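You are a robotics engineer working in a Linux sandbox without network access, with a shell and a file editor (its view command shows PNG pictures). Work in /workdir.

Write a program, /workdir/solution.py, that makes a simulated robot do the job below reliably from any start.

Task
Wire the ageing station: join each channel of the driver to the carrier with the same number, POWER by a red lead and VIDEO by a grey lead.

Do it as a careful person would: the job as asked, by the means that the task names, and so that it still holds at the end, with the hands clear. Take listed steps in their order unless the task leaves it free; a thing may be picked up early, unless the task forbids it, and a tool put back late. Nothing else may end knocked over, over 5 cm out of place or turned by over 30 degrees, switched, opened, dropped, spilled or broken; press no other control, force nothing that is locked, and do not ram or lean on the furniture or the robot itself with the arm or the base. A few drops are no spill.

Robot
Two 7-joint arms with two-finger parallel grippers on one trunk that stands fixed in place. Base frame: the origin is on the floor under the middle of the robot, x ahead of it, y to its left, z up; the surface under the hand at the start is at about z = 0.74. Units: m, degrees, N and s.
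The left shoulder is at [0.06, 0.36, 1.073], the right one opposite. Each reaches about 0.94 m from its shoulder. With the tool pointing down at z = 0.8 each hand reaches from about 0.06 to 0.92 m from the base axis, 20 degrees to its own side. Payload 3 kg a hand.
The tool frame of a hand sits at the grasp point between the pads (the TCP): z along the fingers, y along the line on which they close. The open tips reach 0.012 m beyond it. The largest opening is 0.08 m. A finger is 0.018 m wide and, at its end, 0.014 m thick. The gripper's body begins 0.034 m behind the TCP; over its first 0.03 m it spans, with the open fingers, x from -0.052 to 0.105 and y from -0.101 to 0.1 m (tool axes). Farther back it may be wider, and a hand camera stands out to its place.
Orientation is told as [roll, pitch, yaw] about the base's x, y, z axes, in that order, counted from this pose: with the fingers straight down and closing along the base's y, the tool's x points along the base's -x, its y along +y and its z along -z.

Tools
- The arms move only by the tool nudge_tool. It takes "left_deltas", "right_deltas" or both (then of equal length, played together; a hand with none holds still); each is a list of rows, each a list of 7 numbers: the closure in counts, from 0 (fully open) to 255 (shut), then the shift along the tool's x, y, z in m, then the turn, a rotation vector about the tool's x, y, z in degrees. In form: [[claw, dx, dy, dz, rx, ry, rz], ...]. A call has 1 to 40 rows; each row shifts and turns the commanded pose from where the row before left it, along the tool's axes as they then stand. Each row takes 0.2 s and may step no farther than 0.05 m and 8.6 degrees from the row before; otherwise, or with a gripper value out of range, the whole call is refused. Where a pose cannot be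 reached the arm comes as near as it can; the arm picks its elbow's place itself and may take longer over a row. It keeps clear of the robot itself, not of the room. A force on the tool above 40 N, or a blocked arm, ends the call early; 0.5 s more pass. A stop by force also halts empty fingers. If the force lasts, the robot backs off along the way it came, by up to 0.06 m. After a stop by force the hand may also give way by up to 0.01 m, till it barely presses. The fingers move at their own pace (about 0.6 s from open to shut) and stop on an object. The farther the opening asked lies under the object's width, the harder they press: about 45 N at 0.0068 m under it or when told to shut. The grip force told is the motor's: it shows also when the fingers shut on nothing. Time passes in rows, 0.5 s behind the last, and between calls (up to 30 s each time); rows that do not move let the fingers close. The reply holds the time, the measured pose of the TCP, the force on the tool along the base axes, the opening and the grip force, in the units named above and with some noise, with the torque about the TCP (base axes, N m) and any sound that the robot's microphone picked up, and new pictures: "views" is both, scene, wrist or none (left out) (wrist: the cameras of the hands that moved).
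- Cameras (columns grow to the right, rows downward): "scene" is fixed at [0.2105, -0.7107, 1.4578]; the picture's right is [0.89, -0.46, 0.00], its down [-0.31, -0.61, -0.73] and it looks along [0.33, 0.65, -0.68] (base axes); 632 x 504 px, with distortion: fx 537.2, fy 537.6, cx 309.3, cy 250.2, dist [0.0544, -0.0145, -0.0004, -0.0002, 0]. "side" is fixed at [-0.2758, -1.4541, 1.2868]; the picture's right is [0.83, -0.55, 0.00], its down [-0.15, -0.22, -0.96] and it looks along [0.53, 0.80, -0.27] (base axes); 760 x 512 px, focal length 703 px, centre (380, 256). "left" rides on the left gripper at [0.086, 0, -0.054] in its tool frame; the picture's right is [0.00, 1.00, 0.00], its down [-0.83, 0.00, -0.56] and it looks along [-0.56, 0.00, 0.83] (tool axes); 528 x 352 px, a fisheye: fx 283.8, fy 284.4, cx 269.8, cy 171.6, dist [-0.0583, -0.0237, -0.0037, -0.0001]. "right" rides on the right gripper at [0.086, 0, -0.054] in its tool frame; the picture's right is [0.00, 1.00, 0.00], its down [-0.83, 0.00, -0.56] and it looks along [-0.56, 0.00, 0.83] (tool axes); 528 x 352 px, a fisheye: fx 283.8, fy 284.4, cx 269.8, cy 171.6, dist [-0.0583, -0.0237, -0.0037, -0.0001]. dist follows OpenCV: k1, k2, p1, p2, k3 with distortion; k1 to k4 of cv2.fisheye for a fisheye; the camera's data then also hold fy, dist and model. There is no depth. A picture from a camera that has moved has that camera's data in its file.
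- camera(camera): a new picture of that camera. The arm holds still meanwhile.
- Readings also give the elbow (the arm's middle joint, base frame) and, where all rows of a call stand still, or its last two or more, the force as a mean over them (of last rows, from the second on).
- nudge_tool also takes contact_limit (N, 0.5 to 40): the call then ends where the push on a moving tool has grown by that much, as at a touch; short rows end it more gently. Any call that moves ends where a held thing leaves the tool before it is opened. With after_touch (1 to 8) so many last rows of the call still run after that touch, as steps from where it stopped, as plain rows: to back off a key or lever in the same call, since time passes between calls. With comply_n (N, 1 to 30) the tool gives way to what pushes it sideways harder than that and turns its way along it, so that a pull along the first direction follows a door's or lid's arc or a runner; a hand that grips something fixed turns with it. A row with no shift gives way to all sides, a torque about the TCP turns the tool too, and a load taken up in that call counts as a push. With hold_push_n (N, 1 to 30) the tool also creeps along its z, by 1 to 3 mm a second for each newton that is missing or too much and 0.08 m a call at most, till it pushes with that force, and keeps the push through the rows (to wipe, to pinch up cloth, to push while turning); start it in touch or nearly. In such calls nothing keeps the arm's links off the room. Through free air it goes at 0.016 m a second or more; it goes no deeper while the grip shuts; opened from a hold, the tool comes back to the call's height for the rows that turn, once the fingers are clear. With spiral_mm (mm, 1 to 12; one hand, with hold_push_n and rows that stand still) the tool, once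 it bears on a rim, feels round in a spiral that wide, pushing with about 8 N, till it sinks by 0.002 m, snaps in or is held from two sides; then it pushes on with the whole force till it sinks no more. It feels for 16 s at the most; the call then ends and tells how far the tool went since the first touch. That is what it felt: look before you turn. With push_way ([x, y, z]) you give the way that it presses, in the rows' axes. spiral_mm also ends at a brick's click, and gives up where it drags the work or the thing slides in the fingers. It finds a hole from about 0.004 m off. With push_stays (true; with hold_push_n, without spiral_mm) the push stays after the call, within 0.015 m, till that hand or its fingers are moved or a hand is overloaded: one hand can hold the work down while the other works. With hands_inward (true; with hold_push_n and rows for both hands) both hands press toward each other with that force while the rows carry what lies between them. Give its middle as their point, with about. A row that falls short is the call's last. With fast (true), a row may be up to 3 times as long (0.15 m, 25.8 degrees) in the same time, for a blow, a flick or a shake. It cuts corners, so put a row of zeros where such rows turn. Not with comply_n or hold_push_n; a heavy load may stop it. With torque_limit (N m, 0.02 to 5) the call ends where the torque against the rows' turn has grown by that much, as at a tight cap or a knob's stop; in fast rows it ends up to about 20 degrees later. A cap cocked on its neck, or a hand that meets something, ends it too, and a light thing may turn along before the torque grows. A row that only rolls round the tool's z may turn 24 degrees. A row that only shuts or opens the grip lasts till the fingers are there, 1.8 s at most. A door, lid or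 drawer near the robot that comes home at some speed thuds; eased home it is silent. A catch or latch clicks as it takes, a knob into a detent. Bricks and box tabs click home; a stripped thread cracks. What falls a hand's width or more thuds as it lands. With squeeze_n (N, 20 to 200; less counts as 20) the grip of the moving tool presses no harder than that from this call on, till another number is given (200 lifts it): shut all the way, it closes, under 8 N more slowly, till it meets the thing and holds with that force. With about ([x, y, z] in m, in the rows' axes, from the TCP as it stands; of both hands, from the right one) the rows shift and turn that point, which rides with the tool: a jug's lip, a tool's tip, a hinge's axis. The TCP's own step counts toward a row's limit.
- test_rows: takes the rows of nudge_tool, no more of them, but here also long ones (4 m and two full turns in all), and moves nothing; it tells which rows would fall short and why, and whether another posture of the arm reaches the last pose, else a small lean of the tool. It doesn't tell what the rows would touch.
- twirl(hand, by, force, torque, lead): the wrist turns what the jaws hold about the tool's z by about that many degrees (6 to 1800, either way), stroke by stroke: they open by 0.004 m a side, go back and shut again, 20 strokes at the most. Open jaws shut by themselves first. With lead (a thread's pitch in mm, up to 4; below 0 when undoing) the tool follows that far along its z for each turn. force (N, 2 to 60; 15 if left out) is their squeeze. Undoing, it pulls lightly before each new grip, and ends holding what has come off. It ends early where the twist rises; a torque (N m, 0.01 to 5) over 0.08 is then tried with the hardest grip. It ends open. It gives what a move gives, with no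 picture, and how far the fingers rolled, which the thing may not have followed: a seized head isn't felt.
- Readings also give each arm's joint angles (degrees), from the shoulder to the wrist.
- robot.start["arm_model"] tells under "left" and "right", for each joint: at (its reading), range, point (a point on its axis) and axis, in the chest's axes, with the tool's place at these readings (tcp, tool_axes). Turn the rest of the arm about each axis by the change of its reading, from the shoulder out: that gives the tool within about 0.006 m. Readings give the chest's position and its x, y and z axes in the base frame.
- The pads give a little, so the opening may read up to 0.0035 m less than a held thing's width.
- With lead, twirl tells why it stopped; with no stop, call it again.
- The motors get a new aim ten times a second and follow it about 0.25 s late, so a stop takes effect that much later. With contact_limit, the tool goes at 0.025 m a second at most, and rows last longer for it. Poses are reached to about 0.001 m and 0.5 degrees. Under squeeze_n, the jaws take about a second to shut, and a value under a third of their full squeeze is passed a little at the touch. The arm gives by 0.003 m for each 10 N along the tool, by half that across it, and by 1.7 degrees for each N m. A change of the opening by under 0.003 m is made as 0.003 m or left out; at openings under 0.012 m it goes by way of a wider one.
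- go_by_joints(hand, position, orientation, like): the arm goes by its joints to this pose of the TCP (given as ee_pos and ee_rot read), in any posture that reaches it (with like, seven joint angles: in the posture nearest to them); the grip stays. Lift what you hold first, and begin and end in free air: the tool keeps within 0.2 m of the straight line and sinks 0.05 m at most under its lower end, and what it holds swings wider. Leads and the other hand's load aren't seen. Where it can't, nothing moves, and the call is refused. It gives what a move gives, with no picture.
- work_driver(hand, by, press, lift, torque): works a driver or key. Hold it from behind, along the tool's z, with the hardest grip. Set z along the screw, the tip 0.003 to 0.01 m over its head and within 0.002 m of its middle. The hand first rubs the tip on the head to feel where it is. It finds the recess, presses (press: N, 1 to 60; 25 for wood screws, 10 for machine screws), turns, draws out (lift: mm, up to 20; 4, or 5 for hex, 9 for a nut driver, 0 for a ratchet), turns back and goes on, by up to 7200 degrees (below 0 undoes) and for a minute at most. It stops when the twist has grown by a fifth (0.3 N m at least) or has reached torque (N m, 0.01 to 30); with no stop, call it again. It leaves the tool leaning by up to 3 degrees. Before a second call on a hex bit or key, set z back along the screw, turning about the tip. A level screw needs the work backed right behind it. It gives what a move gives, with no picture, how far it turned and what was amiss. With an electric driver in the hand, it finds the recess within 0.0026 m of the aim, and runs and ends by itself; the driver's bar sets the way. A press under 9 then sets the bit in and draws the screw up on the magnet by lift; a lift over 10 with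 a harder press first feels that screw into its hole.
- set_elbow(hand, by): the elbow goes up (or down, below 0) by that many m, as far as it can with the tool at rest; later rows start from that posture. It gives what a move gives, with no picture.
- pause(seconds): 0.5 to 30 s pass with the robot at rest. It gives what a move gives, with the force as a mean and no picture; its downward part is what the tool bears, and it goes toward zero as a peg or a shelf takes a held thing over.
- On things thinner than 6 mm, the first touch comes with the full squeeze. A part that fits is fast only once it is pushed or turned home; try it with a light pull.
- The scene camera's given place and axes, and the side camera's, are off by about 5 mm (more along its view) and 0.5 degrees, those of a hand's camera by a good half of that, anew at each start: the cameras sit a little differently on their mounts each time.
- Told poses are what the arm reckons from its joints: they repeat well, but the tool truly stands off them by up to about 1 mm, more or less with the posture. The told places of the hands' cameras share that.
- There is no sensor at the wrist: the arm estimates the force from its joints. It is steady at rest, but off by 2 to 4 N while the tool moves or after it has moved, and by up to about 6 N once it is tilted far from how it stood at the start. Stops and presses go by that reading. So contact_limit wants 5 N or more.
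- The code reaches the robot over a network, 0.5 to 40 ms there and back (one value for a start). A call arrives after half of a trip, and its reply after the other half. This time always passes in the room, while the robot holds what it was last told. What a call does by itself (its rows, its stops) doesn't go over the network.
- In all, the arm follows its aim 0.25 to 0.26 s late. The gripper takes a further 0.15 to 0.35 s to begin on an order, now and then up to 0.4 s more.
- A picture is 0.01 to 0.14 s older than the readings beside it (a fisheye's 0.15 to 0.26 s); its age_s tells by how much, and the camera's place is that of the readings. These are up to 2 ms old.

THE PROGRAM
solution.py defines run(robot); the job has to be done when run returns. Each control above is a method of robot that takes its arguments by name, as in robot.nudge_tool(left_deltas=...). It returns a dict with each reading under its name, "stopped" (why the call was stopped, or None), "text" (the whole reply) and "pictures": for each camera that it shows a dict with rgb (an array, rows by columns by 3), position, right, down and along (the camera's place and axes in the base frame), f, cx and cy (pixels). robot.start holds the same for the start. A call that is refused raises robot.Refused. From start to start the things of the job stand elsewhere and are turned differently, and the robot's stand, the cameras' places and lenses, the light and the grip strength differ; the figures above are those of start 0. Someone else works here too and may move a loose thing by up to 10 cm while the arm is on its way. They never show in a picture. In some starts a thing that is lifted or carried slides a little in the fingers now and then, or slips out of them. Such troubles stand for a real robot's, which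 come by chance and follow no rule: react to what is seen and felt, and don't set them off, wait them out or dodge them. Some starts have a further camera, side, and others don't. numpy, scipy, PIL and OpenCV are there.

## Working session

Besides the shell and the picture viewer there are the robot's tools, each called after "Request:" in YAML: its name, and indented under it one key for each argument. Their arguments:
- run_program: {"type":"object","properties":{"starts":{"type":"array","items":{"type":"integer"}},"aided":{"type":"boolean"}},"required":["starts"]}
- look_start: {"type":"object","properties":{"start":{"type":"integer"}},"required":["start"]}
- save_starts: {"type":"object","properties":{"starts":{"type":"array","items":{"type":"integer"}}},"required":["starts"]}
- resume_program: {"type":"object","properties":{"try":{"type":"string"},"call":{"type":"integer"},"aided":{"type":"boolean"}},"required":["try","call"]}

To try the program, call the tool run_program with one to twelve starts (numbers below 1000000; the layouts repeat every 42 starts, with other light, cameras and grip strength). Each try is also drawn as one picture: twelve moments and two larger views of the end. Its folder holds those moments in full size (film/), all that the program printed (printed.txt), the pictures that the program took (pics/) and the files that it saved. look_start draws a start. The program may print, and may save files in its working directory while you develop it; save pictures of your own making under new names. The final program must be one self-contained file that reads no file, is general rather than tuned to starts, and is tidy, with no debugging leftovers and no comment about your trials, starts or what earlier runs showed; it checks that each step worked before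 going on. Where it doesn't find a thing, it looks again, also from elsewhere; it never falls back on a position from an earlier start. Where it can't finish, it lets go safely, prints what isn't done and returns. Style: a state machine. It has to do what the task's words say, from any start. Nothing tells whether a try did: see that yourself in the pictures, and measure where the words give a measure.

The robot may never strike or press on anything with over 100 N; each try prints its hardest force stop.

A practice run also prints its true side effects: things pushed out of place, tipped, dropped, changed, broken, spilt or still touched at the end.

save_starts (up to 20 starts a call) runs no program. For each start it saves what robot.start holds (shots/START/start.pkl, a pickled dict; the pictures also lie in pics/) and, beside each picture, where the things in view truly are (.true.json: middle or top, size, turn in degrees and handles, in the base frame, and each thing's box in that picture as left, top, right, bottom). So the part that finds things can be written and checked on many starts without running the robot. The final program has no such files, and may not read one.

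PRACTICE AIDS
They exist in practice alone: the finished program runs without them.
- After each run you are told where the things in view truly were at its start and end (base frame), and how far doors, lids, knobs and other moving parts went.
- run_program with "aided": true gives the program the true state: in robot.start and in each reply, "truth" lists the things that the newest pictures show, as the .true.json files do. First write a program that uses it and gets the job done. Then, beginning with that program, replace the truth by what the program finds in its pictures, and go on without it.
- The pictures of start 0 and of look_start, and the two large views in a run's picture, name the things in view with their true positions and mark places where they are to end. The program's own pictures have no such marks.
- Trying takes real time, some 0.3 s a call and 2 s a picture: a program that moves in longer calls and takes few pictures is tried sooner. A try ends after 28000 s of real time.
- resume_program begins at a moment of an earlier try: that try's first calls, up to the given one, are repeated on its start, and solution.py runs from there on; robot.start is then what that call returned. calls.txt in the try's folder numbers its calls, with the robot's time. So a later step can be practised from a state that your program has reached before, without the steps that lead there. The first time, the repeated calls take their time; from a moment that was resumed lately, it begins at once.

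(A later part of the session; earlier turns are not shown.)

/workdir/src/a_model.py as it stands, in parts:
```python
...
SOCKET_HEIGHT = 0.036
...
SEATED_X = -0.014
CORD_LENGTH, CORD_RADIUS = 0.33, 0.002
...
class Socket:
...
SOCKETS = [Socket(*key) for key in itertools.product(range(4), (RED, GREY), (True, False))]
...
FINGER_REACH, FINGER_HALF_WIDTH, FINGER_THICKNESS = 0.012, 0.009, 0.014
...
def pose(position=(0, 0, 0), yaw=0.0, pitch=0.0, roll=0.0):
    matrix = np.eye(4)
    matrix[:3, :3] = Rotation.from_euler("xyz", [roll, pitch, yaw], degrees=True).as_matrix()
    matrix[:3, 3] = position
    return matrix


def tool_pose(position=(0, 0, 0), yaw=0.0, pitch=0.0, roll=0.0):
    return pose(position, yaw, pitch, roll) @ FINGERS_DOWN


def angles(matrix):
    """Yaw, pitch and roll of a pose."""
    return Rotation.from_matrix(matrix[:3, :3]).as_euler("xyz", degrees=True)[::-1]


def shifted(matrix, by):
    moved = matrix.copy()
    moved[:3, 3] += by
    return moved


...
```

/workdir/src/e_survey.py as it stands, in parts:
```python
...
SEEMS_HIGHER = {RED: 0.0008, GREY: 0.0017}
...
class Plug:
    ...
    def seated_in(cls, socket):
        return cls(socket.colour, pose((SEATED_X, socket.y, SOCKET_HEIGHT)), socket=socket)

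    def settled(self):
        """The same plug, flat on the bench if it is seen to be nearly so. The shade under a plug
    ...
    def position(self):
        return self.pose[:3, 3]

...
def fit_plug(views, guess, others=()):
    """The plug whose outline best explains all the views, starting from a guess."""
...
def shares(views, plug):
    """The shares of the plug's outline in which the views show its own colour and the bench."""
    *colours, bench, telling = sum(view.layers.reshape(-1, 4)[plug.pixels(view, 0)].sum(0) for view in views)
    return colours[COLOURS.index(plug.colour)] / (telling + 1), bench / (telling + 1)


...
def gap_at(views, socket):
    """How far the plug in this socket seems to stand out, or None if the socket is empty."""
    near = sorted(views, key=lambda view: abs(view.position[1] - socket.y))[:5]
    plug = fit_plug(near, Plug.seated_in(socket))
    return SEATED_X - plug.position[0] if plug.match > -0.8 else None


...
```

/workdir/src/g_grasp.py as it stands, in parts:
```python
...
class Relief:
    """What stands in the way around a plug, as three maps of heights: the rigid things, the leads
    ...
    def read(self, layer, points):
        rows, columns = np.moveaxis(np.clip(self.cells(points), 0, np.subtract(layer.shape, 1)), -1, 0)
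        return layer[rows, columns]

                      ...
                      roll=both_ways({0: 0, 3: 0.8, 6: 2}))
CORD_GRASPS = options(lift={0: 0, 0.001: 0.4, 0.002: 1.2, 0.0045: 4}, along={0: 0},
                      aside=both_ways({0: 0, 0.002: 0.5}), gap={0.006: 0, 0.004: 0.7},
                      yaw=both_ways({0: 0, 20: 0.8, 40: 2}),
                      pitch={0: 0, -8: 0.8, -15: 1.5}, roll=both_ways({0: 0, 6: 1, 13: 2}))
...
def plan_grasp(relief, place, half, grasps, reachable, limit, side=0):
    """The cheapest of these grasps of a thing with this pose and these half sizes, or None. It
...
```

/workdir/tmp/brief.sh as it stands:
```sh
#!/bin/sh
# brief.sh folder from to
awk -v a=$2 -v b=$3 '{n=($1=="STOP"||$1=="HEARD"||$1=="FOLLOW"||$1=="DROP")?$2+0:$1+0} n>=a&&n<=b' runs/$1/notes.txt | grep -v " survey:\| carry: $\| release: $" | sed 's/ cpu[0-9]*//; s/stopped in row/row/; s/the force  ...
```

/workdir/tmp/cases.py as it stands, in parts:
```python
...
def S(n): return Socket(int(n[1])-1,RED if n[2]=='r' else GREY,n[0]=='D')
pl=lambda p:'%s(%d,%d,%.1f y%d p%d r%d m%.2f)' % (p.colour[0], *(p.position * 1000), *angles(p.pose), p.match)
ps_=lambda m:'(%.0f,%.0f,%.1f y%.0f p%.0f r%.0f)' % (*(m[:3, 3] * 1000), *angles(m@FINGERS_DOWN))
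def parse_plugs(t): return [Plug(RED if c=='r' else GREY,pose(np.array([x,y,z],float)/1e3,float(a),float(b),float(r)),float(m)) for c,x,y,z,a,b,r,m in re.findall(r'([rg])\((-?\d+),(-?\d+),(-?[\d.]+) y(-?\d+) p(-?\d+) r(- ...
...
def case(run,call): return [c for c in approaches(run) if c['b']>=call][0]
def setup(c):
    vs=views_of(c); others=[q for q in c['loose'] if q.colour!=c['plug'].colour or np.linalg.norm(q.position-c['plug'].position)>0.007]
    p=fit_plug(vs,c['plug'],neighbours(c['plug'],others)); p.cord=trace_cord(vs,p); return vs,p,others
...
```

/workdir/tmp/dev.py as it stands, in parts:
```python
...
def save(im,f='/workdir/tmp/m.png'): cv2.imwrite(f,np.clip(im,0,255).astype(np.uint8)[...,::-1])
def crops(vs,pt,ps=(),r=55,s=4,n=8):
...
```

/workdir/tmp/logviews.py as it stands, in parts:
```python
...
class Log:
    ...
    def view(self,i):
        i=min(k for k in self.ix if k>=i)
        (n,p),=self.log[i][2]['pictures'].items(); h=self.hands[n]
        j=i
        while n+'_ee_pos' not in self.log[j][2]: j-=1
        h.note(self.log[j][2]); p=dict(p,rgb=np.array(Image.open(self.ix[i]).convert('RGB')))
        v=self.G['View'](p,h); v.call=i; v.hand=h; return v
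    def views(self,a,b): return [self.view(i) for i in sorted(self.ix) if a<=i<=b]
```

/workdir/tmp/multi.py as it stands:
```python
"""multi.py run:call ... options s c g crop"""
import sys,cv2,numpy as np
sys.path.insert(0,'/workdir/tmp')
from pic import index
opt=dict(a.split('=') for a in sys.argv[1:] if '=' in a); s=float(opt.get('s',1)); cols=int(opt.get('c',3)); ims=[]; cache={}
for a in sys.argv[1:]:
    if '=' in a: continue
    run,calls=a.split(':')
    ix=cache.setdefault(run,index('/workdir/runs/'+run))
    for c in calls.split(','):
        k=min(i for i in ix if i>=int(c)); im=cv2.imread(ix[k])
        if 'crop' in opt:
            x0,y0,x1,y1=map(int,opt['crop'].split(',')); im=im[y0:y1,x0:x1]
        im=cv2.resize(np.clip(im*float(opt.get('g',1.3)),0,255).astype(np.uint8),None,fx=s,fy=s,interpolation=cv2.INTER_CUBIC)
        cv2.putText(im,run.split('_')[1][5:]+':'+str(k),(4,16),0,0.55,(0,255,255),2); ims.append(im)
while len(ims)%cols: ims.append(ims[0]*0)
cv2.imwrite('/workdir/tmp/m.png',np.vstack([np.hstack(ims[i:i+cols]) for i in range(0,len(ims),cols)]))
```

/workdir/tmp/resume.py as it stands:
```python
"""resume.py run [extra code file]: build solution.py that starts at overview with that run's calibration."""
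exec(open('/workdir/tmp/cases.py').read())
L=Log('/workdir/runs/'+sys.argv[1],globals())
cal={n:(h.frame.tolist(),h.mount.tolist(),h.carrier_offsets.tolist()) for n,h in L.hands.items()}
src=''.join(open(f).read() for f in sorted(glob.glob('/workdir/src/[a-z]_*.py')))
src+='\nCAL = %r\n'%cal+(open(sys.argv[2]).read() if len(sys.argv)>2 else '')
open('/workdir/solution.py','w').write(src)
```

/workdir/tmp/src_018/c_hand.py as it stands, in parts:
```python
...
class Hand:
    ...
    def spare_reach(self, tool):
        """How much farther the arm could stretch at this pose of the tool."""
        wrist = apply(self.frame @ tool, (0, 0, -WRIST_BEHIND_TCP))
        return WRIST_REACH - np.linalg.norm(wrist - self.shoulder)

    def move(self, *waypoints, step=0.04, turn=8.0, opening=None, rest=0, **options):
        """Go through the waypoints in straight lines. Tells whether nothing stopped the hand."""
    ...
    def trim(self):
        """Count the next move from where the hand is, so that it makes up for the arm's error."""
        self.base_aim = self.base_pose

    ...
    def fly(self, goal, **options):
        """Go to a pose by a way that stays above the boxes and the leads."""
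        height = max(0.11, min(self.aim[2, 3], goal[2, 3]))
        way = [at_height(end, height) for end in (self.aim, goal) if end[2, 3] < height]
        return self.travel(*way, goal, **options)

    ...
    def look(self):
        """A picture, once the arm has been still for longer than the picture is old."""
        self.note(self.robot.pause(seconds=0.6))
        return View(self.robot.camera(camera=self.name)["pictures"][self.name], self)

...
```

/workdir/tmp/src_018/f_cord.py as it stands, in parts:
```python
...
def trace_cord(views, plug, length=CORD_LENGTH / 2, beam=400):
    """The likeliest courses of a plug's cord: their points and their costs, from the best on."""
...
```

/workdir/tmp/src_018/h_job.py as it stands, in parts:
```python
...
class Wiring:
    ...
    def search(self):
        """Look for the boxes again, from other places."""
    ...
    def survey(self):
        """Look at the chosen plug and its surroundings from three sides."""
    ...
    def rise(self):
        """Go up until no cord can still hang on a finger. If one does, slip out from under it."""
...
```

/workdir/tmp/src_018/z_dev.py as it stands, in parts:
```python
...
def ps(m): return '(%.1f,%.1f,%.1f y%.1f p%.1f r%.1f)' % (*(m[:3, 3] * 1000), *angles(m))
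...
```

```bash
cd /workdir; sed -i 's/lift={0: 0, 0.001: 0.4, 0.002: 1.2, 0.0045: 4}/lift={0.0005: 0, 0.002: 1.2, 0.0045: 4}/' src/g_grasp.py; sh tmp/brief.sh 018_start42 360 580 190; sh tmp/brief.sh 018_start82 590 680 190;  sh tmp/brief.sh 018_start80 690 933 190; python tmp/multi.py 018_start42:385,428,484,528 018_start82:635,660 018_start78:633 018_start80:850,880 c=3
```

```text
363-364 t634 bed_in: 8.7:18 8.7:24 off [-0.4  0. ]
368-368 t643 rise: 
369-369 t647 choose: left r(-43,344,7.3 y-16 p-2 r0 m0.67) -> D2r
379-381 t668 approach: r(-43,344,6.0 y-15 p-1 r1 m0.77) grasp (-49.3,346.3,17.0 y-24.0 p0.0 r0.0) o25 c3.6 s11
     FOLLOW 386 r(-43,344,6.0 y-15 p-1 r1 m0.77) -> r(-44,345,6.0 y-14 p-1 r1 m0.00)
382-388 t684 pick:  w11.2 held (6.2,0.0,-11.6 y0.0 p0.0 r0.0)
391-393 t706 line_up: -9.9:2 -5.7:2 -3.5:2 off [ 0.2 -0.4]
394-402 t717 push: -1.6:2 0.4:2 1.0:6 2.1:10 3.0:12 3.7:14 4.2:18 5.0:22 8.5:18 off [-0.   0.2] SNAP
403-403 t718 bed_in: 9.0:23 off [-0.2 -0.1]
407-407 t727 rise: 
408-407 t727 choose: left r(-31,388,7.1 y-16 p-1 r1 m0.74) -> C2r
426-428 t769 approach: r(-50,313,12.2 y53 p-5 r10 m0.60) no grasp
429-428 t769 pull_free: r(-50,313,12.2 y53 p-5 r10 m0.60) no grasp w79.8
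429-428 t769 let_go: 
429-429 t775 rise: 
439-441 t797 approach: r(-50,313,12.7 y53 p-6 r7 m0.59) no grasp
442-441 t797 pull_free: r(-50,313,12.7 y53 p-6 r7 m0.59) no grasp w79.8
442-441 t797 let_go: 
442-442 t805 rise: 
452-454 t834 approach: r(-51,312,13.8 y51 p-4 r-12 m0.58) no grasp
455-454 t834 pull_free: r(-51,312,13.8 y51 p-4 r-12 m0.58) no grasp w22.0
455-454 t834 let_go: 
455-455 t845 rise: 
465-467 t868 approach: r(-50,313,13.1 y50 p0 r-13 m0.60) grasp (-51.7,313.7,21.7 y50.0 p8.0 r-3.0) o17 c12.0 s19
     STOP 470 row 13: contact
468-470 t882 pick:  w16.1 FAILED at (-66.3,324.9,33.6 y50.0 p8.0 r-2.7)
471-470 t882 let_go: 
471-471 t889 rise: 
481-483 t909 approach: r(-48,314,7.8 y51 p0 r-5 m0.71) no grasp
484-483 t909 pull_free: r(-48,314,7.8 y51 p0 r-5 m0.71) no grasp w80.1
484-483 t909 let_go: 
484-484 t917 rise: 
494-496 t948 approach: r(-48,312,7.5 y52 p-3 r0 m0.67) no grasp
497-496 t948 pull_free: r(-48,312,7.5 y52 p-3 r0 m0.67) no grasp w23.1
497-496 t948 let_go: 
497-497 t958 rise: 
508-510 t982 approach: r(-48,312,7.9 y52 p-4 r0 m0.68) grasp (-54.6,311.7,18.3 y68.8 p8.0 r-6.0) o28 c14.9 s12
     STOP 513 row 14: contact
511-513 t993 pick:  w26.9 FAILED at (-71.2,316.0,28.7 y68.6 p7.9 r-6.1)
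514-513 t993 let_go: 
514-514 t1000 rise: 
525-527 t1024 approach: r(-49,311,5.7 y52 p-2 r-10 m0.75) no grasp
528-527 t1024 pull_free: r(-49,311,5.7 y52 p-2 r-10 m0.75) no grasp w80.1
528-527 t1024 let_go: 
528-528 t1031 rise: 
538-540 t1054 approach: r(-48,310,6.7 y51 p-2 r-12 m0.68) grasp (-52.7,312.3,18.3 y67.2 p8.0 r-6.0) o28 c10.2 s12
     STOP 543 row 14: contact
541-543 t1063 pick:  w27.3 FAILED at (-71.4,318.2,28.6 y67.1 p8.0 r-5.6)
544-543 t1063 let_go: 
544-544 t1070 rise: 
555-557 t1094 approach: r(-49,307,5.5 y52 p-4 r-21 m0.69) grasp (-51.6,311.5,18.3 y68.3 p8.0 r-6.0) o28 c8.8 s0
     FOLLOW 562 r(-49,307,5.5 y52 p-4 r-21 m0.69) -> r(-50,307,5.5 y51 p-4 r-21 m0.00)
558-564 t1110 pick:  w10.9 held (-0.8,0.0,-14.1 y0.0 p-6.3 r0.0)
566-568 t1122 line_up: -11.3:0 -6.6:1 -3.6:3 off [0.3 0.3]
569-576 t1129 push: -2.1:5 -0.9:8 0.5:11 1.4:13 2.1:17 3.7:18 5.3:19 6.6:23 off [ 0.  -0.8] SNAP
577-577 t1130 bed_in: 6.6:27 off [ 0.  -0.8]
592-596 t1136 pick:  w14.9 held (2.3,0.0,-7.5 y0.0 p0.0 r0.0)
598-600 t1154 line_up: -9.8:-1 -5.5:-0 -4.1:-1 off [0.5 0.1]
601-609 t1163 push: -2.0:-0 0.2:0 1.0:2 2.7:5 4.9:4 5.8:9 6.9:13 9.0:10 11.2:11 off [-0.2  0.2] SNAP
610-610 t1164 bed_in: 11.3:20 off [-0.2  0.1]
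614-614 t1173 rise: 
615-614 t1173 choose: right g(-13,-422,7.5 y29 p-2 r13 m0.71) -> C4g
633-635 t1216 approach: g(-26,-360,7.4 y-58 p0 r-1 m0.76) no grasp
636-635 t1216 pull_free: g(-26,-360,7.4 y-58 p0 r-1 m0.76) no grasp w79.5
636-635 t1216 let_go: 
636-636 t1223 rise: 
646-648 t1242 approach: g(-26,-360,6.7 y-58 p0 r-1 m0.76) no grasp
649-648 t1242 pull_free: g(-26,-360,6.7 y-58 p0 r-1 m0.76) no grasp w79.5
649-648 t1242 let_go: 
649-649 t1253 rise: 
659-661 t1272 approach: g(-26,-360,6.8 y-58 p0 r0 m0.76) grasp (-34.4,-351.7,18.1 y-42.3 p-14.0 r6.0) o27 c9.8 s0
662-666 t1282 pick:  w15.2 held (8.4,0.0,-13.7 y0.0 p12.2 r0.0)
668-670 t1293 line_up: -10.4:-1 -6.1:-0 -2.8:0 off [0.2 0.4]
671-679 t1302 push: -1.6:0 0.6:0 2.0:3 4.1:3 5.6:4 6.8:8 7.5:11 10.1:8 11.7:12 off [-0.3 -0.3] SNAP
680-681 t1304 bed_in: 11.7:17 11.8:24 off [-0.2 -0.6]
690-689 t1378 choose: left g(-63,200,8.0 y3 p-2 r-15 m0.70) -> D1g
690-692 t1389 approach: g(-63,200,7.6 y3 p-2 r-8 m0.76) grasp (-65.1,200.2,14.0 y3.6 p0.0 r0.0) o26 c0.0 s0
693-697 t1399 pick:  w14.9 held (1.7,0.0,-8.2 y0.0 p0.1 r0.0)
699-701 t1412 line_up: -10.1:1 -6.0:2 -3.7:2 off [-0.4 -0.7]
702-709 t1420 push: -1.6:0 0.0:2 1.5:5 3.9:6 4.8:7 6.0:12 6.7:14 9.8:10 off [-0.1 -0.1] SNAP
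710-712 t1422 bed_in: 11.0:13 11.0:19 11.0:25 off [-0.1 -0. ]
716-716 t1432 rise: 
717-716 t1432 choose: left g(-93,52,7.8 y47 p-2 r3 m0.65) -> C2g
726-728 t1452 approach: g(-92,53,6.6 y48 p-1 r-5 m0.75) no grasp
729-735 t1469 pull_free: g(-92,53,6.6 y48 p-1 r-5 m0.75) grasp (-120.5,25.6,12.0 y48.1 p0.0 r0.0) o16 c16.9 s0 w2.3
736-736 t1471 let_go: 
737-737 t1478 rise: 
747-749 t1498 approach: g(-138,42,6.9 y49 p-1 r2 m0.77) grasp (-140.1,40.6,14.0 y49.1 p0.0 r0.0) o26 c0.0 s0
750-754 t1510 pick:  w14.9 held (2.1,0.0,-8.3 y0.0 p0.2 r0.0)
756-758 t1524 line_up: -10.0:1 -6.1:1 -4.0:2 off [-0.5 -0.1]
759-767 t1532 push: -2.1:2 0.4:2 0.9:4 2.7:7 4.9:6 5.6:9 6.4:14 9.1:13 11.3:13 off [0.  0.1] SNAP
768-768 t1533 bed_in: 11.3:20 off [0.  0.1]
772-772 t1542 rise: 
773-772 t1542 choose: left g(-79,40,6.8 y59 p-1 r7 m0.72) -> D2g
782-784 t1562 approach: g(-70,54,6.6 y-28 p-2 r-6 m0.76) grasp (-72.7,55.0,14.0 y-28.1 p0.0 r0.0) o21 c0.5 s0
785-789 t1572 pick:  w14.9 held (2.0,0.0,-8.4 y0.0 p0.2 r0.0)
791-793 t1582 line_up: -9.8:1 -5.7:2 -3.9:0 off [ 0.3 -0.2]
794-803 t1591 push: -1.9:1 0.4:3 2.1:2 3.3:5 5.1:5 6.3:7 7.5:11 8.2:17 10.8:14 12.5:16 off [ 0.  -0.1] SNAP
804-804 t1592 bed_in: 12.5:24 off [ 0.  -0.2]
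808-808 t1602 rise: 
809-808 t1602 choose: left r(-93,320,5.8 y-30 p0 r9 m0.71) -> D2r
818-820 t1621 approach: r(-94,321,6.5 y-30 p-1 r3 m0.77) grasp (-96.1,322.1,14.0 y-30.6 p0.0 r0.0) o22 c0.0 s0
821-825 t1631 pick:  w10.9 held (1.5,0.0,-7.9 y0.0 p0.1 r0.0)
828-830 t1652 line_up: -9.6:-0 -5.3:0 -3.9:1 off [-0.9 -0.5]
831-837 t1658 push: -2.5:-0 -0.6:4 1.1:2 2.5:6 3.9:7 5.1:10 7.7:9 off [ 0.2 -0.3] SNAP
838-840 t1661 bed_in: 9.1:10 9.1:16 9.1:25 off [ 0.2 -0.3]
844-844 t1671 rise: 
845-844 t1671 choose: left r(-70,360,7.0 y-31 p-1 r2 m0.77) -> C2r
855-857 t1690 approach: r(-66,315,6.9 y64 p2 r0 m0.65) no grasp
     STOP 862 row 5: contact
858-862 t1703 pull_free: r(-66,315,6.9 y64 p2 r0 m0.65) grasp (-119.0,210.0,12.0 y58.3 p0.0 r0.0) o12 c27.3 s0 w12.0
863-862 t1703 let_go: 
863-863 t1711 rise: 
874-876 t1732 approach: r(-66,314,6.7 y64 p-1 r-4 m0.69) grasp (-68.0,313.2,17.0 y64.2 p0.0 r-3.0) o17 c5.7 s12
     FOLLOW 881 r(-66,314,6.7 y64 p-1 r-4 m0.69) -> r(-66,313,6.7 y65 p-1 r-4 m0.00)
877-883 t1746 pick:  w11.1 held (1.6,0.0,-11.8 y0.0 p0.2 r0.0)
885-887 t1758 line_up: -9.9:2 -5.6:-0 -3.7:1 off [-0.4 -0.8]
888-895 t1765 push: -1.9:1 -0.1:3 0.7:4 1.7:9 2.7:12 3.8:17 4.4:20 8.0:16 off [-0.1 -0.3] SNAP
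896-896 t1766 bed_in: 8.4:21 off [-0.1 -0.3]
900-900 t1776 rise: 
901-900 t1776 choose: 
901-932 t1817 overview: 0+16 
933-933 t1833 finish: 
```

View /workdir/tmp/m.png

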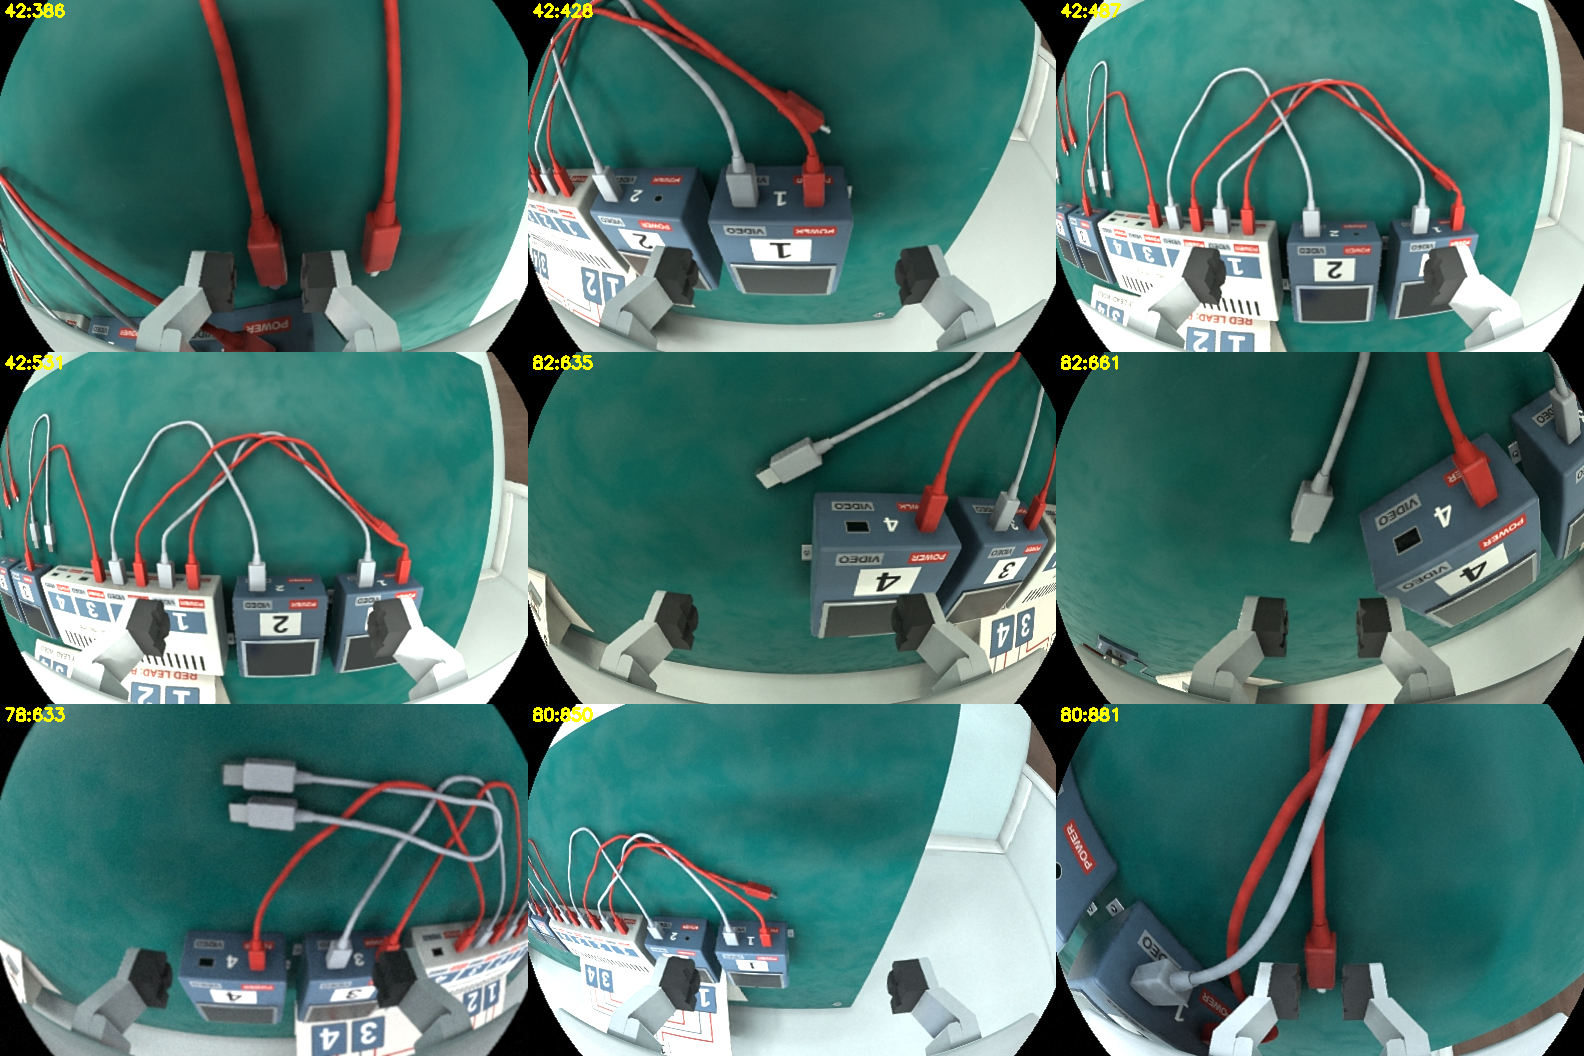

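```bash
cd /workdir; cat > tmp/t26.py <<'E'
exec(open('/workdir/tmp/cases.py').read())
rows=[]
for f in sorted(glob.glob('/workdir/runs/01[48]_*/notes.txt')):
    ls=open(f).read().split('\n'); first=None; n=0
    for i,l in enumerate(ls):
        if 'choose:' in l and '->' in l: sock=S(l.split()[-1])
        if 'approach:' in l: plug=parse_plugs(l)[0]
        if ' release:' in l:
            n+=1
            if n%2==1:
                nxt=[m for m in ls[i:] if 'choose:' in m and '->' in m]; app=[m for m in ls[i:] if 'approach:' in m]
                if nxt and app: rows.append((f[18:26].strip('/n'),plug,sock,parse_plugs(nxt[0])[0],parse_plugs(app[0])[0],app[0].split(') ',1)[1]))
out=[]
for run,p,s,b,a,t in rows:
    side=np.sign(b.position[1]-s.y)
    c=re.search(r' c([\d.]+)',t)
    out.append((abs(b.position[1]-s.y)*1e3,run,'%s%d%s'%('D' if s.on_driver else 'C',s.channel+1,s.colour[0]),'first(%d,%d)'%(p.position[0]*1e3,side*(p.position[1]-s.y)*1e3),'before(%d,%d h%d)'%(b.position[0]*1e3,side*(b.position[1]-s.y)*1e3,side*b.heading),'after(%d,%d h%d)'%(a.position[0]*1e3,side*(a.position[1]-s.y)*1e3,side*a.heading),c[1] if c else 'NONE'))
for o in sorted(out)[::-1]: print(*o[1:])
E
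python tmp/t26.py | head -75; python tmp/t26.py | tail -n +76 | awk '$NF=="NONE" || $NF>2'
```

```text
start80 C1r first(-114,358) before(-115,404 h0) after(-120,310 h89) 2.8
start81 D3g first(-54,321) before(-52,358 h9) after(-58,275 h67) NONE
start42 D2r first(-43,299) before(-31,343 h-16) after(-50,268 h53) NONE
start60 D1r first(37,280) before(21,322 h22) after(-14,231 h56) NONE
start82 D4g first(-36,277) before(-13,317 h-29) after(-26,255 h58) NONE
start80 D2r first(-94,276) before(-70,315 h-30) after(-66,270 h64) NONE
start80 C3r first(-153,263) before(-155,309 h1) after(-157,240 h80) 0.8
start66 D3g first(-178,263) before(-197,306 h24) after(-173,258 h96) 0.0
start1 D1r first(-55,257) before(-74,299 h25) after(-71,263 h69) 1.1
start45 D1r first(-43,250) before(-65,291 h31) after(-63,262 h68) 1.6
start3 D1r first(-43,251) before(-64,291 h29) after(-63,264 h69) 1.1
start2 D4g first(-101,243) before(-107,290 h1) after(-98,264 h75) 0.6
start7 D1r first(-59,243) before(-41,285 h-22) after(-41,251 h59) 1.6
start4 D4g first(-95,237) before(-108,281 h17) after(-103,263 h76) 0.0
start11 D4g first(-67,236) before(-90,276 h29) after(-85,263 h73) 0.8
start42 D4g first(-63,229) before(-61,274 h-1) after(-56,255 h63) 2.3
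start66 D1r first(-63,226) before(-58,271 h-6) after(-54,251 h63) 2.3
start78 D1r first(-71,224) before(-83,268 h16) after(-79,249 h69) 1.6
start5 D4g first(-127,224) before(-107,265 h-25) after(-97,250 h70) 0.8
start45 D4g first(-71,216) before(-54,260 h-20) after(-50,243 h57) 2.3
start2 D1r first(-62,217) before(-80,260 h13) after(-77,249 h65) 0.8
start4 D1r first(-57,221) before(-78,253 h45) after(-78,247 h63) 0.8
start52 D4g first(-117,204) before(-118,250 h1) after(-109,239 h70) 0.0
start81 D2r first(-187,206) before(-206,246 h0) after(-189,237 h95) 0.0
start82 D1r first(-116,195) before(-121,242 h8) after(-110,227 h65) 0.0
start80 D4g first(-82,195) before(-89,241 h9) after(-84,232 h59) 1.6
start52 D1g first(-66,196) before(-50,239 h-19) after(-54,217 h32) 1.3
start52 D1r first(-173,199) before(-150,238 h-29) after(-135,227 h76) 0.0
start81 C1r first(-136,175) before(-149,219 h17) after(-143,213 h61) 0.0
start42 C1r first(-126,174) before(-144,216 h23) after(-134,209 h71) 0.0
start78 C2r first(-153,113) before(-188,211 h0) after(-172,207 h84) 0.0
start82 D1g first(-57,159) before(-49,204 h-6) after(-45,201 h24) 1.3
start60 D4r first(-122,157) before(-117,202 h-6) after(-107,195 h59) 0.0
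start52 D4r first(-151,152) before(-149,198 h-1) after(-138,191 h70) 0.0
start45 D4r first(-79,152) before(-77,198 h-1) after(-71,191 h48) 1.6
start42 D4r first(-120,158) before(-109,197 h-31) after(-94,186 h53) 0.0
start60 D1g first(-117,147) before(-132,190 h19) after(-124,186 h64) 0.0
start66 C2g first(-127,125) before(-140,170 h17) after(-139,169 h23) 1.9
start78 D4g first(-125,163) before(-148,166 h94) after(-141,163 h95) 0.0
start81 C2g first(-101,110) before(-108,156 h8) after(-101,152 h48) 0.0
start42 C2g first(-65,107) before(-52,151 h-14) after(-48,144 h29) 1.3
start52 C3r first(-166,107) before(-129,149 h6) after(-124,145 h52) 0.4
start81 C3r first(-130,103) before(-123,148 h-8) after(-114,142 h52) 0.0
start78 C3r first(-52,103) before(-53,148 h5) after(-52,145 h27) 0.8
start66 C3r first(-61,100) before(-54,145 h0) after(-52,141 h26) 0.8
start82 C3r first(-55,96) before(-44,140 h-13) after(-42,135 h25) 1.3
start45 C3r first(-77,90) before(-87,135 h13) after(-85,134 h33) 1.4
start60 C3r first(-117,89) before(-110,134 h-7) after(-102,129 h45) 0.0
start42 C3r first(-95,91) before(-115,134 h26) after(-114,133 h29) 0.0
start80 C2g first(-138,128) before(-79,130 h-59) after(-70,116 h28) 0.5
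start81 D4g first(-53,78) before(-62,124 h11) after(-60,123 h21) 0.0
start5 C1g first(-72,76) before(-54,121 h-42) after(-48,117 h18) NONE
start0 D1r first(-144,3) before(-153,120 h-11) after(-140,118 h58) NONE
start45 C2g first(-102,67) before(-125,117 h55) after(-125,117 h54) 1.2
start80 D4r first(-165,67) before(-170,115 h6) after(-157,89 h29) 4.9
start4 D2r first(-84,59) before(-82,105 h-1) after(-79,105 h19) 1.2
start81 C1g first(-37,89) before(-74,101 h47) after(-75,102 h48) 0.8
start4 C3g first(-64,57) before(-44,99 h-24) after(-43,94 h9) 0.0
start66 C2r first(-120,55) before(-140,97 h26) after(-135,96 h46) 0.0
start5 D2r first(-118,57) before(-128,97 h10) after(-122,93 h40) NONE
start60 C2g first(-44,50) before(-45,96 h1) after(-44,95 h9) 2.5
start78 D3g first(-121,54) before(-178,95 h13) after(-166,105 h68) 1.3
start82 C3g first(-113,48) before(-112,95 h0) after(-105,90 h35) 1.1
start11 D2g first(-73,51) before(-58,95 h-12) after(-58,96 h-13) 0.0
start7 C2r first(-52,48) before(-66,94 h15) after(-65,94 h17) 0.5
start52 C3g first(-70,50) before(-85,94 h19) after(-84,94 h26) 0.0
start2 C2r first(-132,53) before(-154,94 h28) after(-146,94 h59) 1.6
start11 D2r first(-140,49) before(-136,93 h12) after(-148,99 h18) 2.7
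start60 C2r first(-129,46) before(-127,93 h0) after(-127,92 h4) 4.0
start1 C2r first(-74,45) before(-65,92 h-10) after(-63,88 h13) 0.3
start7 C3g first(-133,44) before(-143,90 h11) after(-135,88 h49) 1.2
start3 C2r first(-71,45) before(-90,88 h26) after(-92,87 h29) 1.5
start42 C1g first(-48,39) before(-52,85 h3) after(-52,85 h5) 0.0
start0 C1g first(-49,39) before(-52,85 h4) after(-52,85 h5) 0.0
start0 C3g first(-53,44) before(-47,84 h-10) after(-47,86 h-17) 0.0
start82 C2r first(-85,34) before(-77,79 h-8) after(-75,76 h9) 2.1
start52 C2r first(-95,32) before(-98,77 h4) after(-95,77 h29) 2.7
start78 C1g first(-131,32) before(-142,77 h13) after(-133,77 h53) 2.5
start5 C4r first(-122,31) before(-129,77 h10) after(-129,77 h11) 3.1
start78 C4r first(-112,27) before(-125,74 h16) after(-115,83 h0) 3.7
start1 D3r first(-71,10) before(-89,53 h22) after(-89,53 h21) 3.0
start7 D3r first(-140,15) before(-111,52 h-39) after(-100,52 h18) 3.1
start0 D2g first(-52,2) before(-64,48 h15) after(-65,48 h13) 2.6
start11 D3r first(-92,2) before(-77,46 h-17) after(-76,45 h-8) NONE
start0 D3r first(-114,20) before(-86,26 h-45) after(-84,25 h-53) 4.1
start3 C4g first(-54,-40) before(-71,2 h21) after(-70,8 h-21) 2.5
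```

```bash
cd /workdir; cat > tmp/t25.py <<'E'
exec(open('/workdir/tmp/cases.py').read())
for run,call in (('018_start60',568),('018_start42',428),('018_start42',483),('018_start82',635),('018_start78',633),('018_start80',857)):
    c=case(run,call); vs,p,others=setup(c); hand=vs[0].hand
    R=Relief(vs,p,others,c['seated']); anchor=c['sock'].mate
    wired=[cord for s,cord in R.anchored.items() if s!=anchor]; path=p.cord[0][0]
    print(run,pl(p))
    for i in (0,1,3,5,9,15,21,27,31):
        way,(x,y,z)=path[max(i-1,0)]-path[i+1],path[i]
        place=pose((x,y,CORD_RADIUS),np.degrees(np.arctan2(way[1],way[0])))
        g=plan_grasp(R,place,np.full(3,CORD_RADIUS),CORD_GRASPS,lambda t:hand.spare_reach(t)>0,60)
        print('  ',i,(path[i]*1e3).round(),'h%.0f'%angles(place)[0],'near %.0f'%(1e3*np.linalg.norm(np.reshape(wired,(-1,3))[:,:2]-(x,y),axis=1).min()),g and '%.1f %s %s'%(g.cost,ps_(g.tool),g.opening))
E
python tmp/t25.py
```

```text
018_start60 r(-14,336,7.0 y56 p-3 r-10 m0.78)
   0 [-28. 317.   6.] h56 near 38 None
   1 [-31. 313.   5.] h53 near 33 None
   3 [-37. 305.   5.] h50 near 25 None
   5 [-43. 297.   4.] h56 near 18 None
   9 [-55. 281.   3.] h50 near 5 37.6 (-53,279,12.5 y10 p0 r0) 0.032
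   15 [-75. 258.   4.] h44 near 7 15.4 (-77,261,16.4 y44 p0 r-6) 0.012
   21 [-97. 239.   7.] h38 near 5 19.2 (-96,238,16.5 y38 p0 r0) 0.012
   27 [-122.  223.   10.] h40 near 3 23.3 (-124,224,16.5 y40 p0 r0) 0.012
   31 [-136.  209.   11.] h56 near 3 15.3 (-138,210,16.5 y56 p0 r0) 0.012
018_start42 r(-50,313,12.4 y53 p-6 r7 m0.59)
   0 [-65. 295.  10.] h53 near 2 34.9 (-69,297,16.2 y53 p0 r-13) 0.012
   1 [-68. 291.   9.] h53 near 2 31.3 (-71,291,16.4 y33 p-8 r0) 0.019
   3 [-74. 283.   8.] h53 near 2 22.2 (-75,284,16.5 y33 p0 r0) 0.019
   5 [-80. 275.   7.] h53 near 2 18.3 (-78,273,16.5 y33 p0 r0) 0.019
   9 [-92. 259.   7.] h53 near 2 25.3 (-93,257,16.4 y53 p-8 r-0) 0.012
   15 [-109.  235.    9.] h53 near 2 24.4 (-111,236,16.5 y53 p0 r0) 0.012
   21 [-126.  210.   11.] h59 near 2 10.2 (-124,209,16.5 y59 p0 r0) 0.012
   27 [-142.  184.   13.] h66 near 9 11.0 (-140,184,16.5 y66 p0 r0) 0.012
   31 [-145.  165.   13.] h94 near 15 8.5 (-147,165,16.5 y94 p0 r0) 0.012
018_start42 r(-48,314,7.7 y51 p0 r-5 m0.70)
   0 [-64. 295.   8.] h58 near 1 14.6 (-65,296,16.5 y18 p0 r0) 0.028
   1 [-66. 291.   7.] h55 near 1 13.2 (-70,292,16.3 y35 p-8 r-6) 0.019
   3 [-72. 283.   7.] h52 near 1 12.0 (-75,285,16.4 y52 p0 r-6) 0.012
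   5 [-79. 275.   7.] h52 near 1 14.4 (-81,277,16.4 y52 p0 r-6) 0.012
   9 [-90. 259.   7.] h55 near 2 13.9 (-93,261,16.4 y55 p0 r-6) 0.012
   15 [-107.  234.    7.] h52 near 2 22.3 (-105,233,16.5 y52 p0 r0) 0.012
   21 [-124.  210.    7.] h61 near 1 10.1 (-122,209,16.5 y61 p0 r0) 0.012
   27 [-141.  185.   12.] h65 near 10 8.4 (-139,184,16.5 y65 p0 r0) 0.012
   31 [-145.  166.   15.] h87 near 14 8.3 (-147,167,16.5 y87 p0 r0) 0.012
018_start82 g(-26,-360,7.4 y-58 p0 r0 m0.76)
   0 [ -39. -340.    7.] h-58 near 60 5.0 (-41,-340,16.4 y-58 p-0 r6) 0.016
   1 [ -42. -335.    7.] h-58 near 55 4.0 (-44,-335,13.9 y-18 p-8 r-0) 0.032
   3 [ -47. -327.    7.] h-55 near 47 2.5 (-49,-328,12.5 y-15 p0 r0) 0.032
   5 [ -53. -319.    7.] h-58 near 39 5.0 (-54,-319,16.4 y-58 p-0 r6) 0.016
   9 [ -64. -302.    7.] h-52 near 26 6.4 (-64,-302,16.5 y-12 p0 r0) 0.032
   15 [ -84. -280.    6.] h-49 near 14 7.6 (-86,-282,16.4 y-49 p0 r6) 0.016
   21 [-103. -257.    6.] h-43 near 9 7.5 (-105,-258,16.5 y-43 p0 r0) 0.016
   27 [-128. -241.    9.] h-37 near 18 5.6 (-128,-241,16.5 y-37 p0 r0) 0.016
   31 [-139. -224.   11.] h-72 near 12 7.4 (-140,-225,16.5 y-72 p0 r0) 0.012
018_start78 g(-125,-269,11.0 y-89 p9 r-28 m0.78)
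   0 [-126. -245.   15.] h-89 near 13 18.0 (-124,-245,16.5 y-89 p0 r0) 0.012
   1 [-126. -240.   16.] h-92 near 10 18.1 (-124,-241,16.5 y-92 p0 r0) 0.012
   3 [-125. -231.   17.] h-92 near 4 20.3 (-125,-231,16.5 y-92 p0 r0) 0.012
   5 [-125. -221.   18.] h-95 near 4 17.5 (-123,-221,16.5 y-95 p0 r0) 0.012
   9 [-121. -201.   18.] h-101 near 20 8.4 (-119,-201,16.5 y-121 p0 r0) 0.023
   15 [-116. -172.   20.] h-101 near 6 10.4 (-116,-172,16.5 y-101 p0 r0) 0.012
   21 [-110. -142.   22.] h-98 near 1 32.8 (-108,-143,16.5 y-98 p0 r0) 0.012
   27 [-109. -113.   26.] h-70 near 24 20.0 (-111,-114,16.5 y-70 p0 r0) 0.012
   31 [-121.  -98.   26.] h-29 near 32 11.0 (-120,-96,16.5 y-29 p0 r0) 0.012
018_start80 r(-66,315,7.3 y64 p3 r-3 m0.61)
   0 [-77. 294.   9.] h70 near 7 13.5 (-80,295,16.4 y70 p0 r-6) 0.016
   1 [-79. 289.   8.] h70 near 8 15.4 (-82,290,16.4 y70 p0 r-6) 0.016
   3 [-82. 280.   7.] h61 near 11 14.0 (-82,280,16.5 y41 p0 r0) 0.019
   5 [-88. 271.   6.] h61 near 5 13.1 (-88,271,16.5 y41 p0 r0) 0.019
   9 [-96. 253.   4.] h64 near 6 14.8 (-95,252,16.5 y44 p0 r0) 0.023
   15 [-110.  227.    2.] h55 near 15 6.4 (-108,226,16.5 y55 p0 r0) 0.012
   21 [-127.  202.    2.] h58 near 18 6.7 (-125,201,16.5 y58 p0 r0) 0.012
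   27 [-145.  178.    3.] h55 near 7 17.1 (-147,179,16.5 y55 p0 r0) 0.012
   31 [-152.  160.    6.] h90 near 24 5.5 (-154,160,16.5 y90 p0 r0) 0.016
```

```bash
cd /workdir; cat > tmp/h2.py <<'E'
def HOOK(w, name, n):
    if name == 'pull_free':
        h = w.hand
        for push, by in ((None, (-0.015, 0, 0)), (4, (-0.015, 0, 0)), (8, (-0.015,0,0))):
            p = w.plug.settled()
            top = tool_pose(p.position + (0, 0, 0.006 + FINGER_REACH))
            h.fly(shifted(top, (0, 0, 0.03)), opening=0)
            h.trim()
            h.move(shifted(top, (0, 0, 0.004)), step=0.005)
            f0 = h.force
            ok = h.move(shifted(top, (0, 0, -0.004)), step=0.001, contact_limit=5)
            print('touch', ok, ps(h.pose), h.force - f0)
            h.look()
            if push: h.move(shifted(h.aim, by), step=0.002, hold_push_n=push)
            else: h.move(shifted(h.aim, np.add(by, (0, 0, -0.0005))), step=0.002)
            print('slid', ps(h.pose), h.force - f0)
            h.look()
            w.rise(); w.survey()
            w.plug = min(w.loose, key=lambda q: np.linalg.norm(q.position - p.position))
            print(pl(p), '->', pl(w.plug))
        return w.finish
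E
python tmp/resume.py 018_start60 tmp/h2.py; grep -n "^569 \|^568 " runs/018_start60/calls.txt
```

```text
568:568 1084.5 s camera
569:569 1092.9 s nudge_tool
```

Request:
resume_program:
  try: "018_start60"
  call: 569

```text
start 60: the program ran to its end; ended at 1311 s after 147 calls; force stops 0; side effects: none; picture: runs/019_start60/film.png
truly, at the start (base frame, m): red lead middle [0.63, 0.248, 0.743]; red plug middle [0.717, 0.309, 0.746], turned -68.0 degrees; red plug middle [0.734, 0.266, 0.746], turned -68.0 degrees; red lead middle [0.462, 0.023, 0.743]; red plug middle [0.565, 0.048, 0.746], turned -89.0 degrees; red plug middle [0.566, 0.002, 0.746], turned -89.0 degrees; red lead middle [0.477, -0.164, 0.743]; red plug middle [0.583, -0.156, 0.746], turned -99.0 degrees; red plug middle [0.576, -0.202, 0.746], turned -99.0 degrees; red lead middle [0.471, -0.386, 0.743]; red plug middle [0.571, -0.352, 0.746], turned -84.0 degrees; red plug middle [0.576, -0.398, 0.746], turned -84.0 degrees; grey lead middle [0.471, 0.091, 0.743]; grey plug middle [0.563, 0.147, 0.746], turned -71.0 degrees; grey plug middle [0.578, 0.104, 0.746], turned -71.0 degrees; grey lead middle [0.547, -0.035, 0.743]
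truly, at the end (base frame, m): red lead middle [0.601, 0.078, 0.756]; red plug middle [0.679, 0.217, 0.746], turned -35.0 degrees; red plug middle [0.678, -0.015, 0.777], turned -91.0 degrees; red lead middle [0.586, -0.001, 0.76]; red plug middle [0.679, 0.094, 0.776], turned -89.0 degrees; red plug middle [0.678, -0.076, 0.776], turned -88.0 degrees; red lead middle [0.583, -0.212, 0.76]; red plug middle [0.679, -0.135, 0.776], turned -90.0 degrees; red plug middle [0.679, -0.29, 0.776], turned -91.0 degrees; red lead middle [0.591, -0.304, 0.76]; red plug middle [0.678, -0.196, 0.776], turned -88.0 degrees; red plug middle [0.679, -0.4, 0.776], turned -90.0 degrees; grey lead middle [0.591, 0.055, 0.762]; grey plug middle [0.68, 0.16, 0.776], turned -89.0 degrees; grey plug middle [0.68, -0.046, 0.776], turned -88.0 degrees; grey lead middle [0.585, -0.023, 0.759]
seated 16 {'overview': 2, 'pick': 2, 'carry': 2}
```

```bash
cd /workdir; cut -c1-250 runs/019_start60/notes.txt | head -8; cat > tmp/t27.py <<'E'
exec(open('/workdir/tmp/cases.py').read())
L=Log('/workdir/runs/019_start60',globals())
l=[l for l in L.notes if 'overview:' in l][0]; a,b=map(int,l.split()[0].split('-'))
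vs=L.views(a,b)
for s in SOCKETS:
    near = sorted(vs, key=lambda view: abs(view.position[1] - s.y))[:5]
    p=fit_plug(near, Plug.seated_in(s)); print(s,pl(p),np.round(shares(near,Plug.seated_in(s)),2),np.round(shares(near,p),2), trace_cord(near,p,0.03,30)[1][0].round(1))
s=Socket(0,RED,False);near = sorted(vs, key=lambda view: abs(view.position[1] - s.y))[:5]
save(crops(near,Plug.seated_in(s).position,[fit_plug(near, Plug.seated_in(s))],r=40,s=4))
E
python tmp/t27.py
```

```text
1-31 t1125 cpu10 overview: 2+14 g(-89,-355,8.0 y7 p-1 r-5 m0.65) g(-83,-400,8.4 y7 p-2 r9 m0.60)
32-31 t1125 cpu0 choose: right g(-89,-355,8.0 y7 p-1 r-5 m0.65) -> D3g
32-40 t1143 cpu3 survey: 2+14 g(-89,-355,8.6 y8 p-2 r0 m0.73) g(-83,-400,8.5 y7 p-2 r0 m0.72)
41-40 t1143 cpu0 choose: right g(-89,-355,8.6 y8 p-2 r0 m0.73) -> D3g
41-43 t1150 cpu2 approach: g(-89,-355,8.3 y7 p-1 r-2 m0.77) grasp (-92.0,-355.3,14.0 y7.8 p0.0 r0.0) o26 c0.0 s0
44-48 t1158 cpu0 pick:  w15.0 held (2.3,0.0,-7.0 y0.0 p-0.0 r0.0)
49-50 t1175 cpu0 carry: 
51-53 t1178 cpu0 line_up: -9.7:0 -6.4:0 -4.0:-0 off [0. 0.]
driver channel 1 POWER r(-16,104,39.3 y-1 p-1 r0 m0.47) [0.85 0.07] [0.9  0.03] 0.9
carrier 1 POWER r(-12,333,17.1 y21 p21 r-5 m-0.26) [0.37 0.56] [0.71 0.23] 6.6
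driver channel 1 VIDEO g(-15,73,38.3 y1 p-3 r-4 m0.50) [0.8 0.2] [0.91 0.09] 1.5
carrier 1 VIDEO g(-15,279,38.3 y1 p-2 r-3 m0.57) [0.85 0.12] [0.88 0.1 ] 1.3
driver channel 2 POWER r(-16,43,38.2 y2 p-6 r1 m0.51) [0.82 0.09] [0.92 0.02] 0.8
carrier 2 POWER r(-15,213,37.6 y1 p-2 r5 m0.50) [0.87 0.04] [0.88 0.02] 0.9
driver channel 2 VIDEO g(-15,14,38.9 y-1 p-4 r0 m0.47) [0.9 0.1] [0.9 0.1] 1.7
carrier 2 VIDEO g(-15,169,37.8 y0 p-3 r1 m0.47) [0.87 0.12] [0.91 0.09] 1.7
driver channel 3 POWER r(-15,-15,38.4 y0 p-3 r-1 m0.48) [0.9  0.02] [0.9  0.02] 0.9
carrier 3 POWER r(-15,-170,38.5 y-1 p-2 r0 m0.40) [0.89 0.03] [0.88 0.02] 0.8
driver channel 3 VIDEO g(-8,-45,42.5 y-1 p-16 r1 m-4.39) [0. 1.] [0. 1.] 6.6
carrier 3 VIDEO g(-7,-212,40.1 y2 p-14 r-3 m-3.49) [0. 1.] [0. 1.] 6.5
driver channel 4 POWER r(-15,-75,38.1 y2 p-4 r3 m0.46) [0.85 0.05] [0.91 0.02] 1.0
carrier 4 POWER r(-15,-280,38.2 y0 p-3 r1 m0.47) [0.89 0.03] [0.9  0.02] 0.9
driver channel 4 VIDEO g(-14,-105,38.2 y1 p-2 r2 m0.51) [0.91 0.09] [0.93 0.07] 1.4
carrier 4 VIDEO g(-14,-324,38.5 y0 p-2 r-1 m0.49) [0.86 0.14] [0.88 0.11] 2.3
```

View /workdir/tmp/m.png

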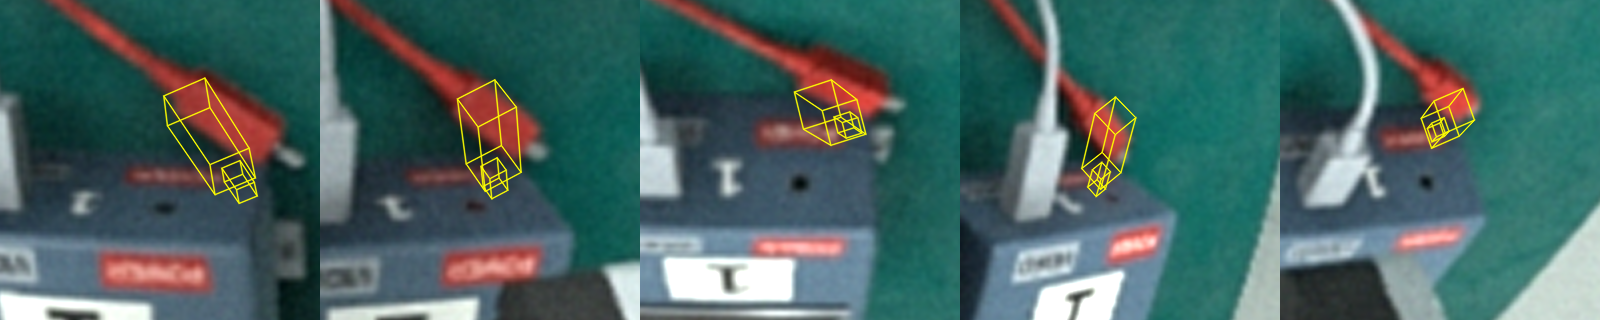

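```bash
cd /workdir; python - <<'E'
def sub(f,a,b):
    s=open(f).read(); assert s.count(a)==1,(f,a,s.count(a)); open(f,'w').write(s.replace(a,b))
sub('src/e_survey.py','''    return SEATED_X - plug.position[0] if plug.match > -0.8 else None
''','''    off_axis = np.linalg.norm(plug.position[1:] - (socket.y, SOCKET_HEIGHT + SEEMS_HIGHER[GREY]))
    return SEATED_X - plug.position[0] if plug.match > -0.8 and off_axis < 0.006 else None
''')
E
python tmp/resume.py 018_start60 tmp/h2.py
```

```text
(no output)
```

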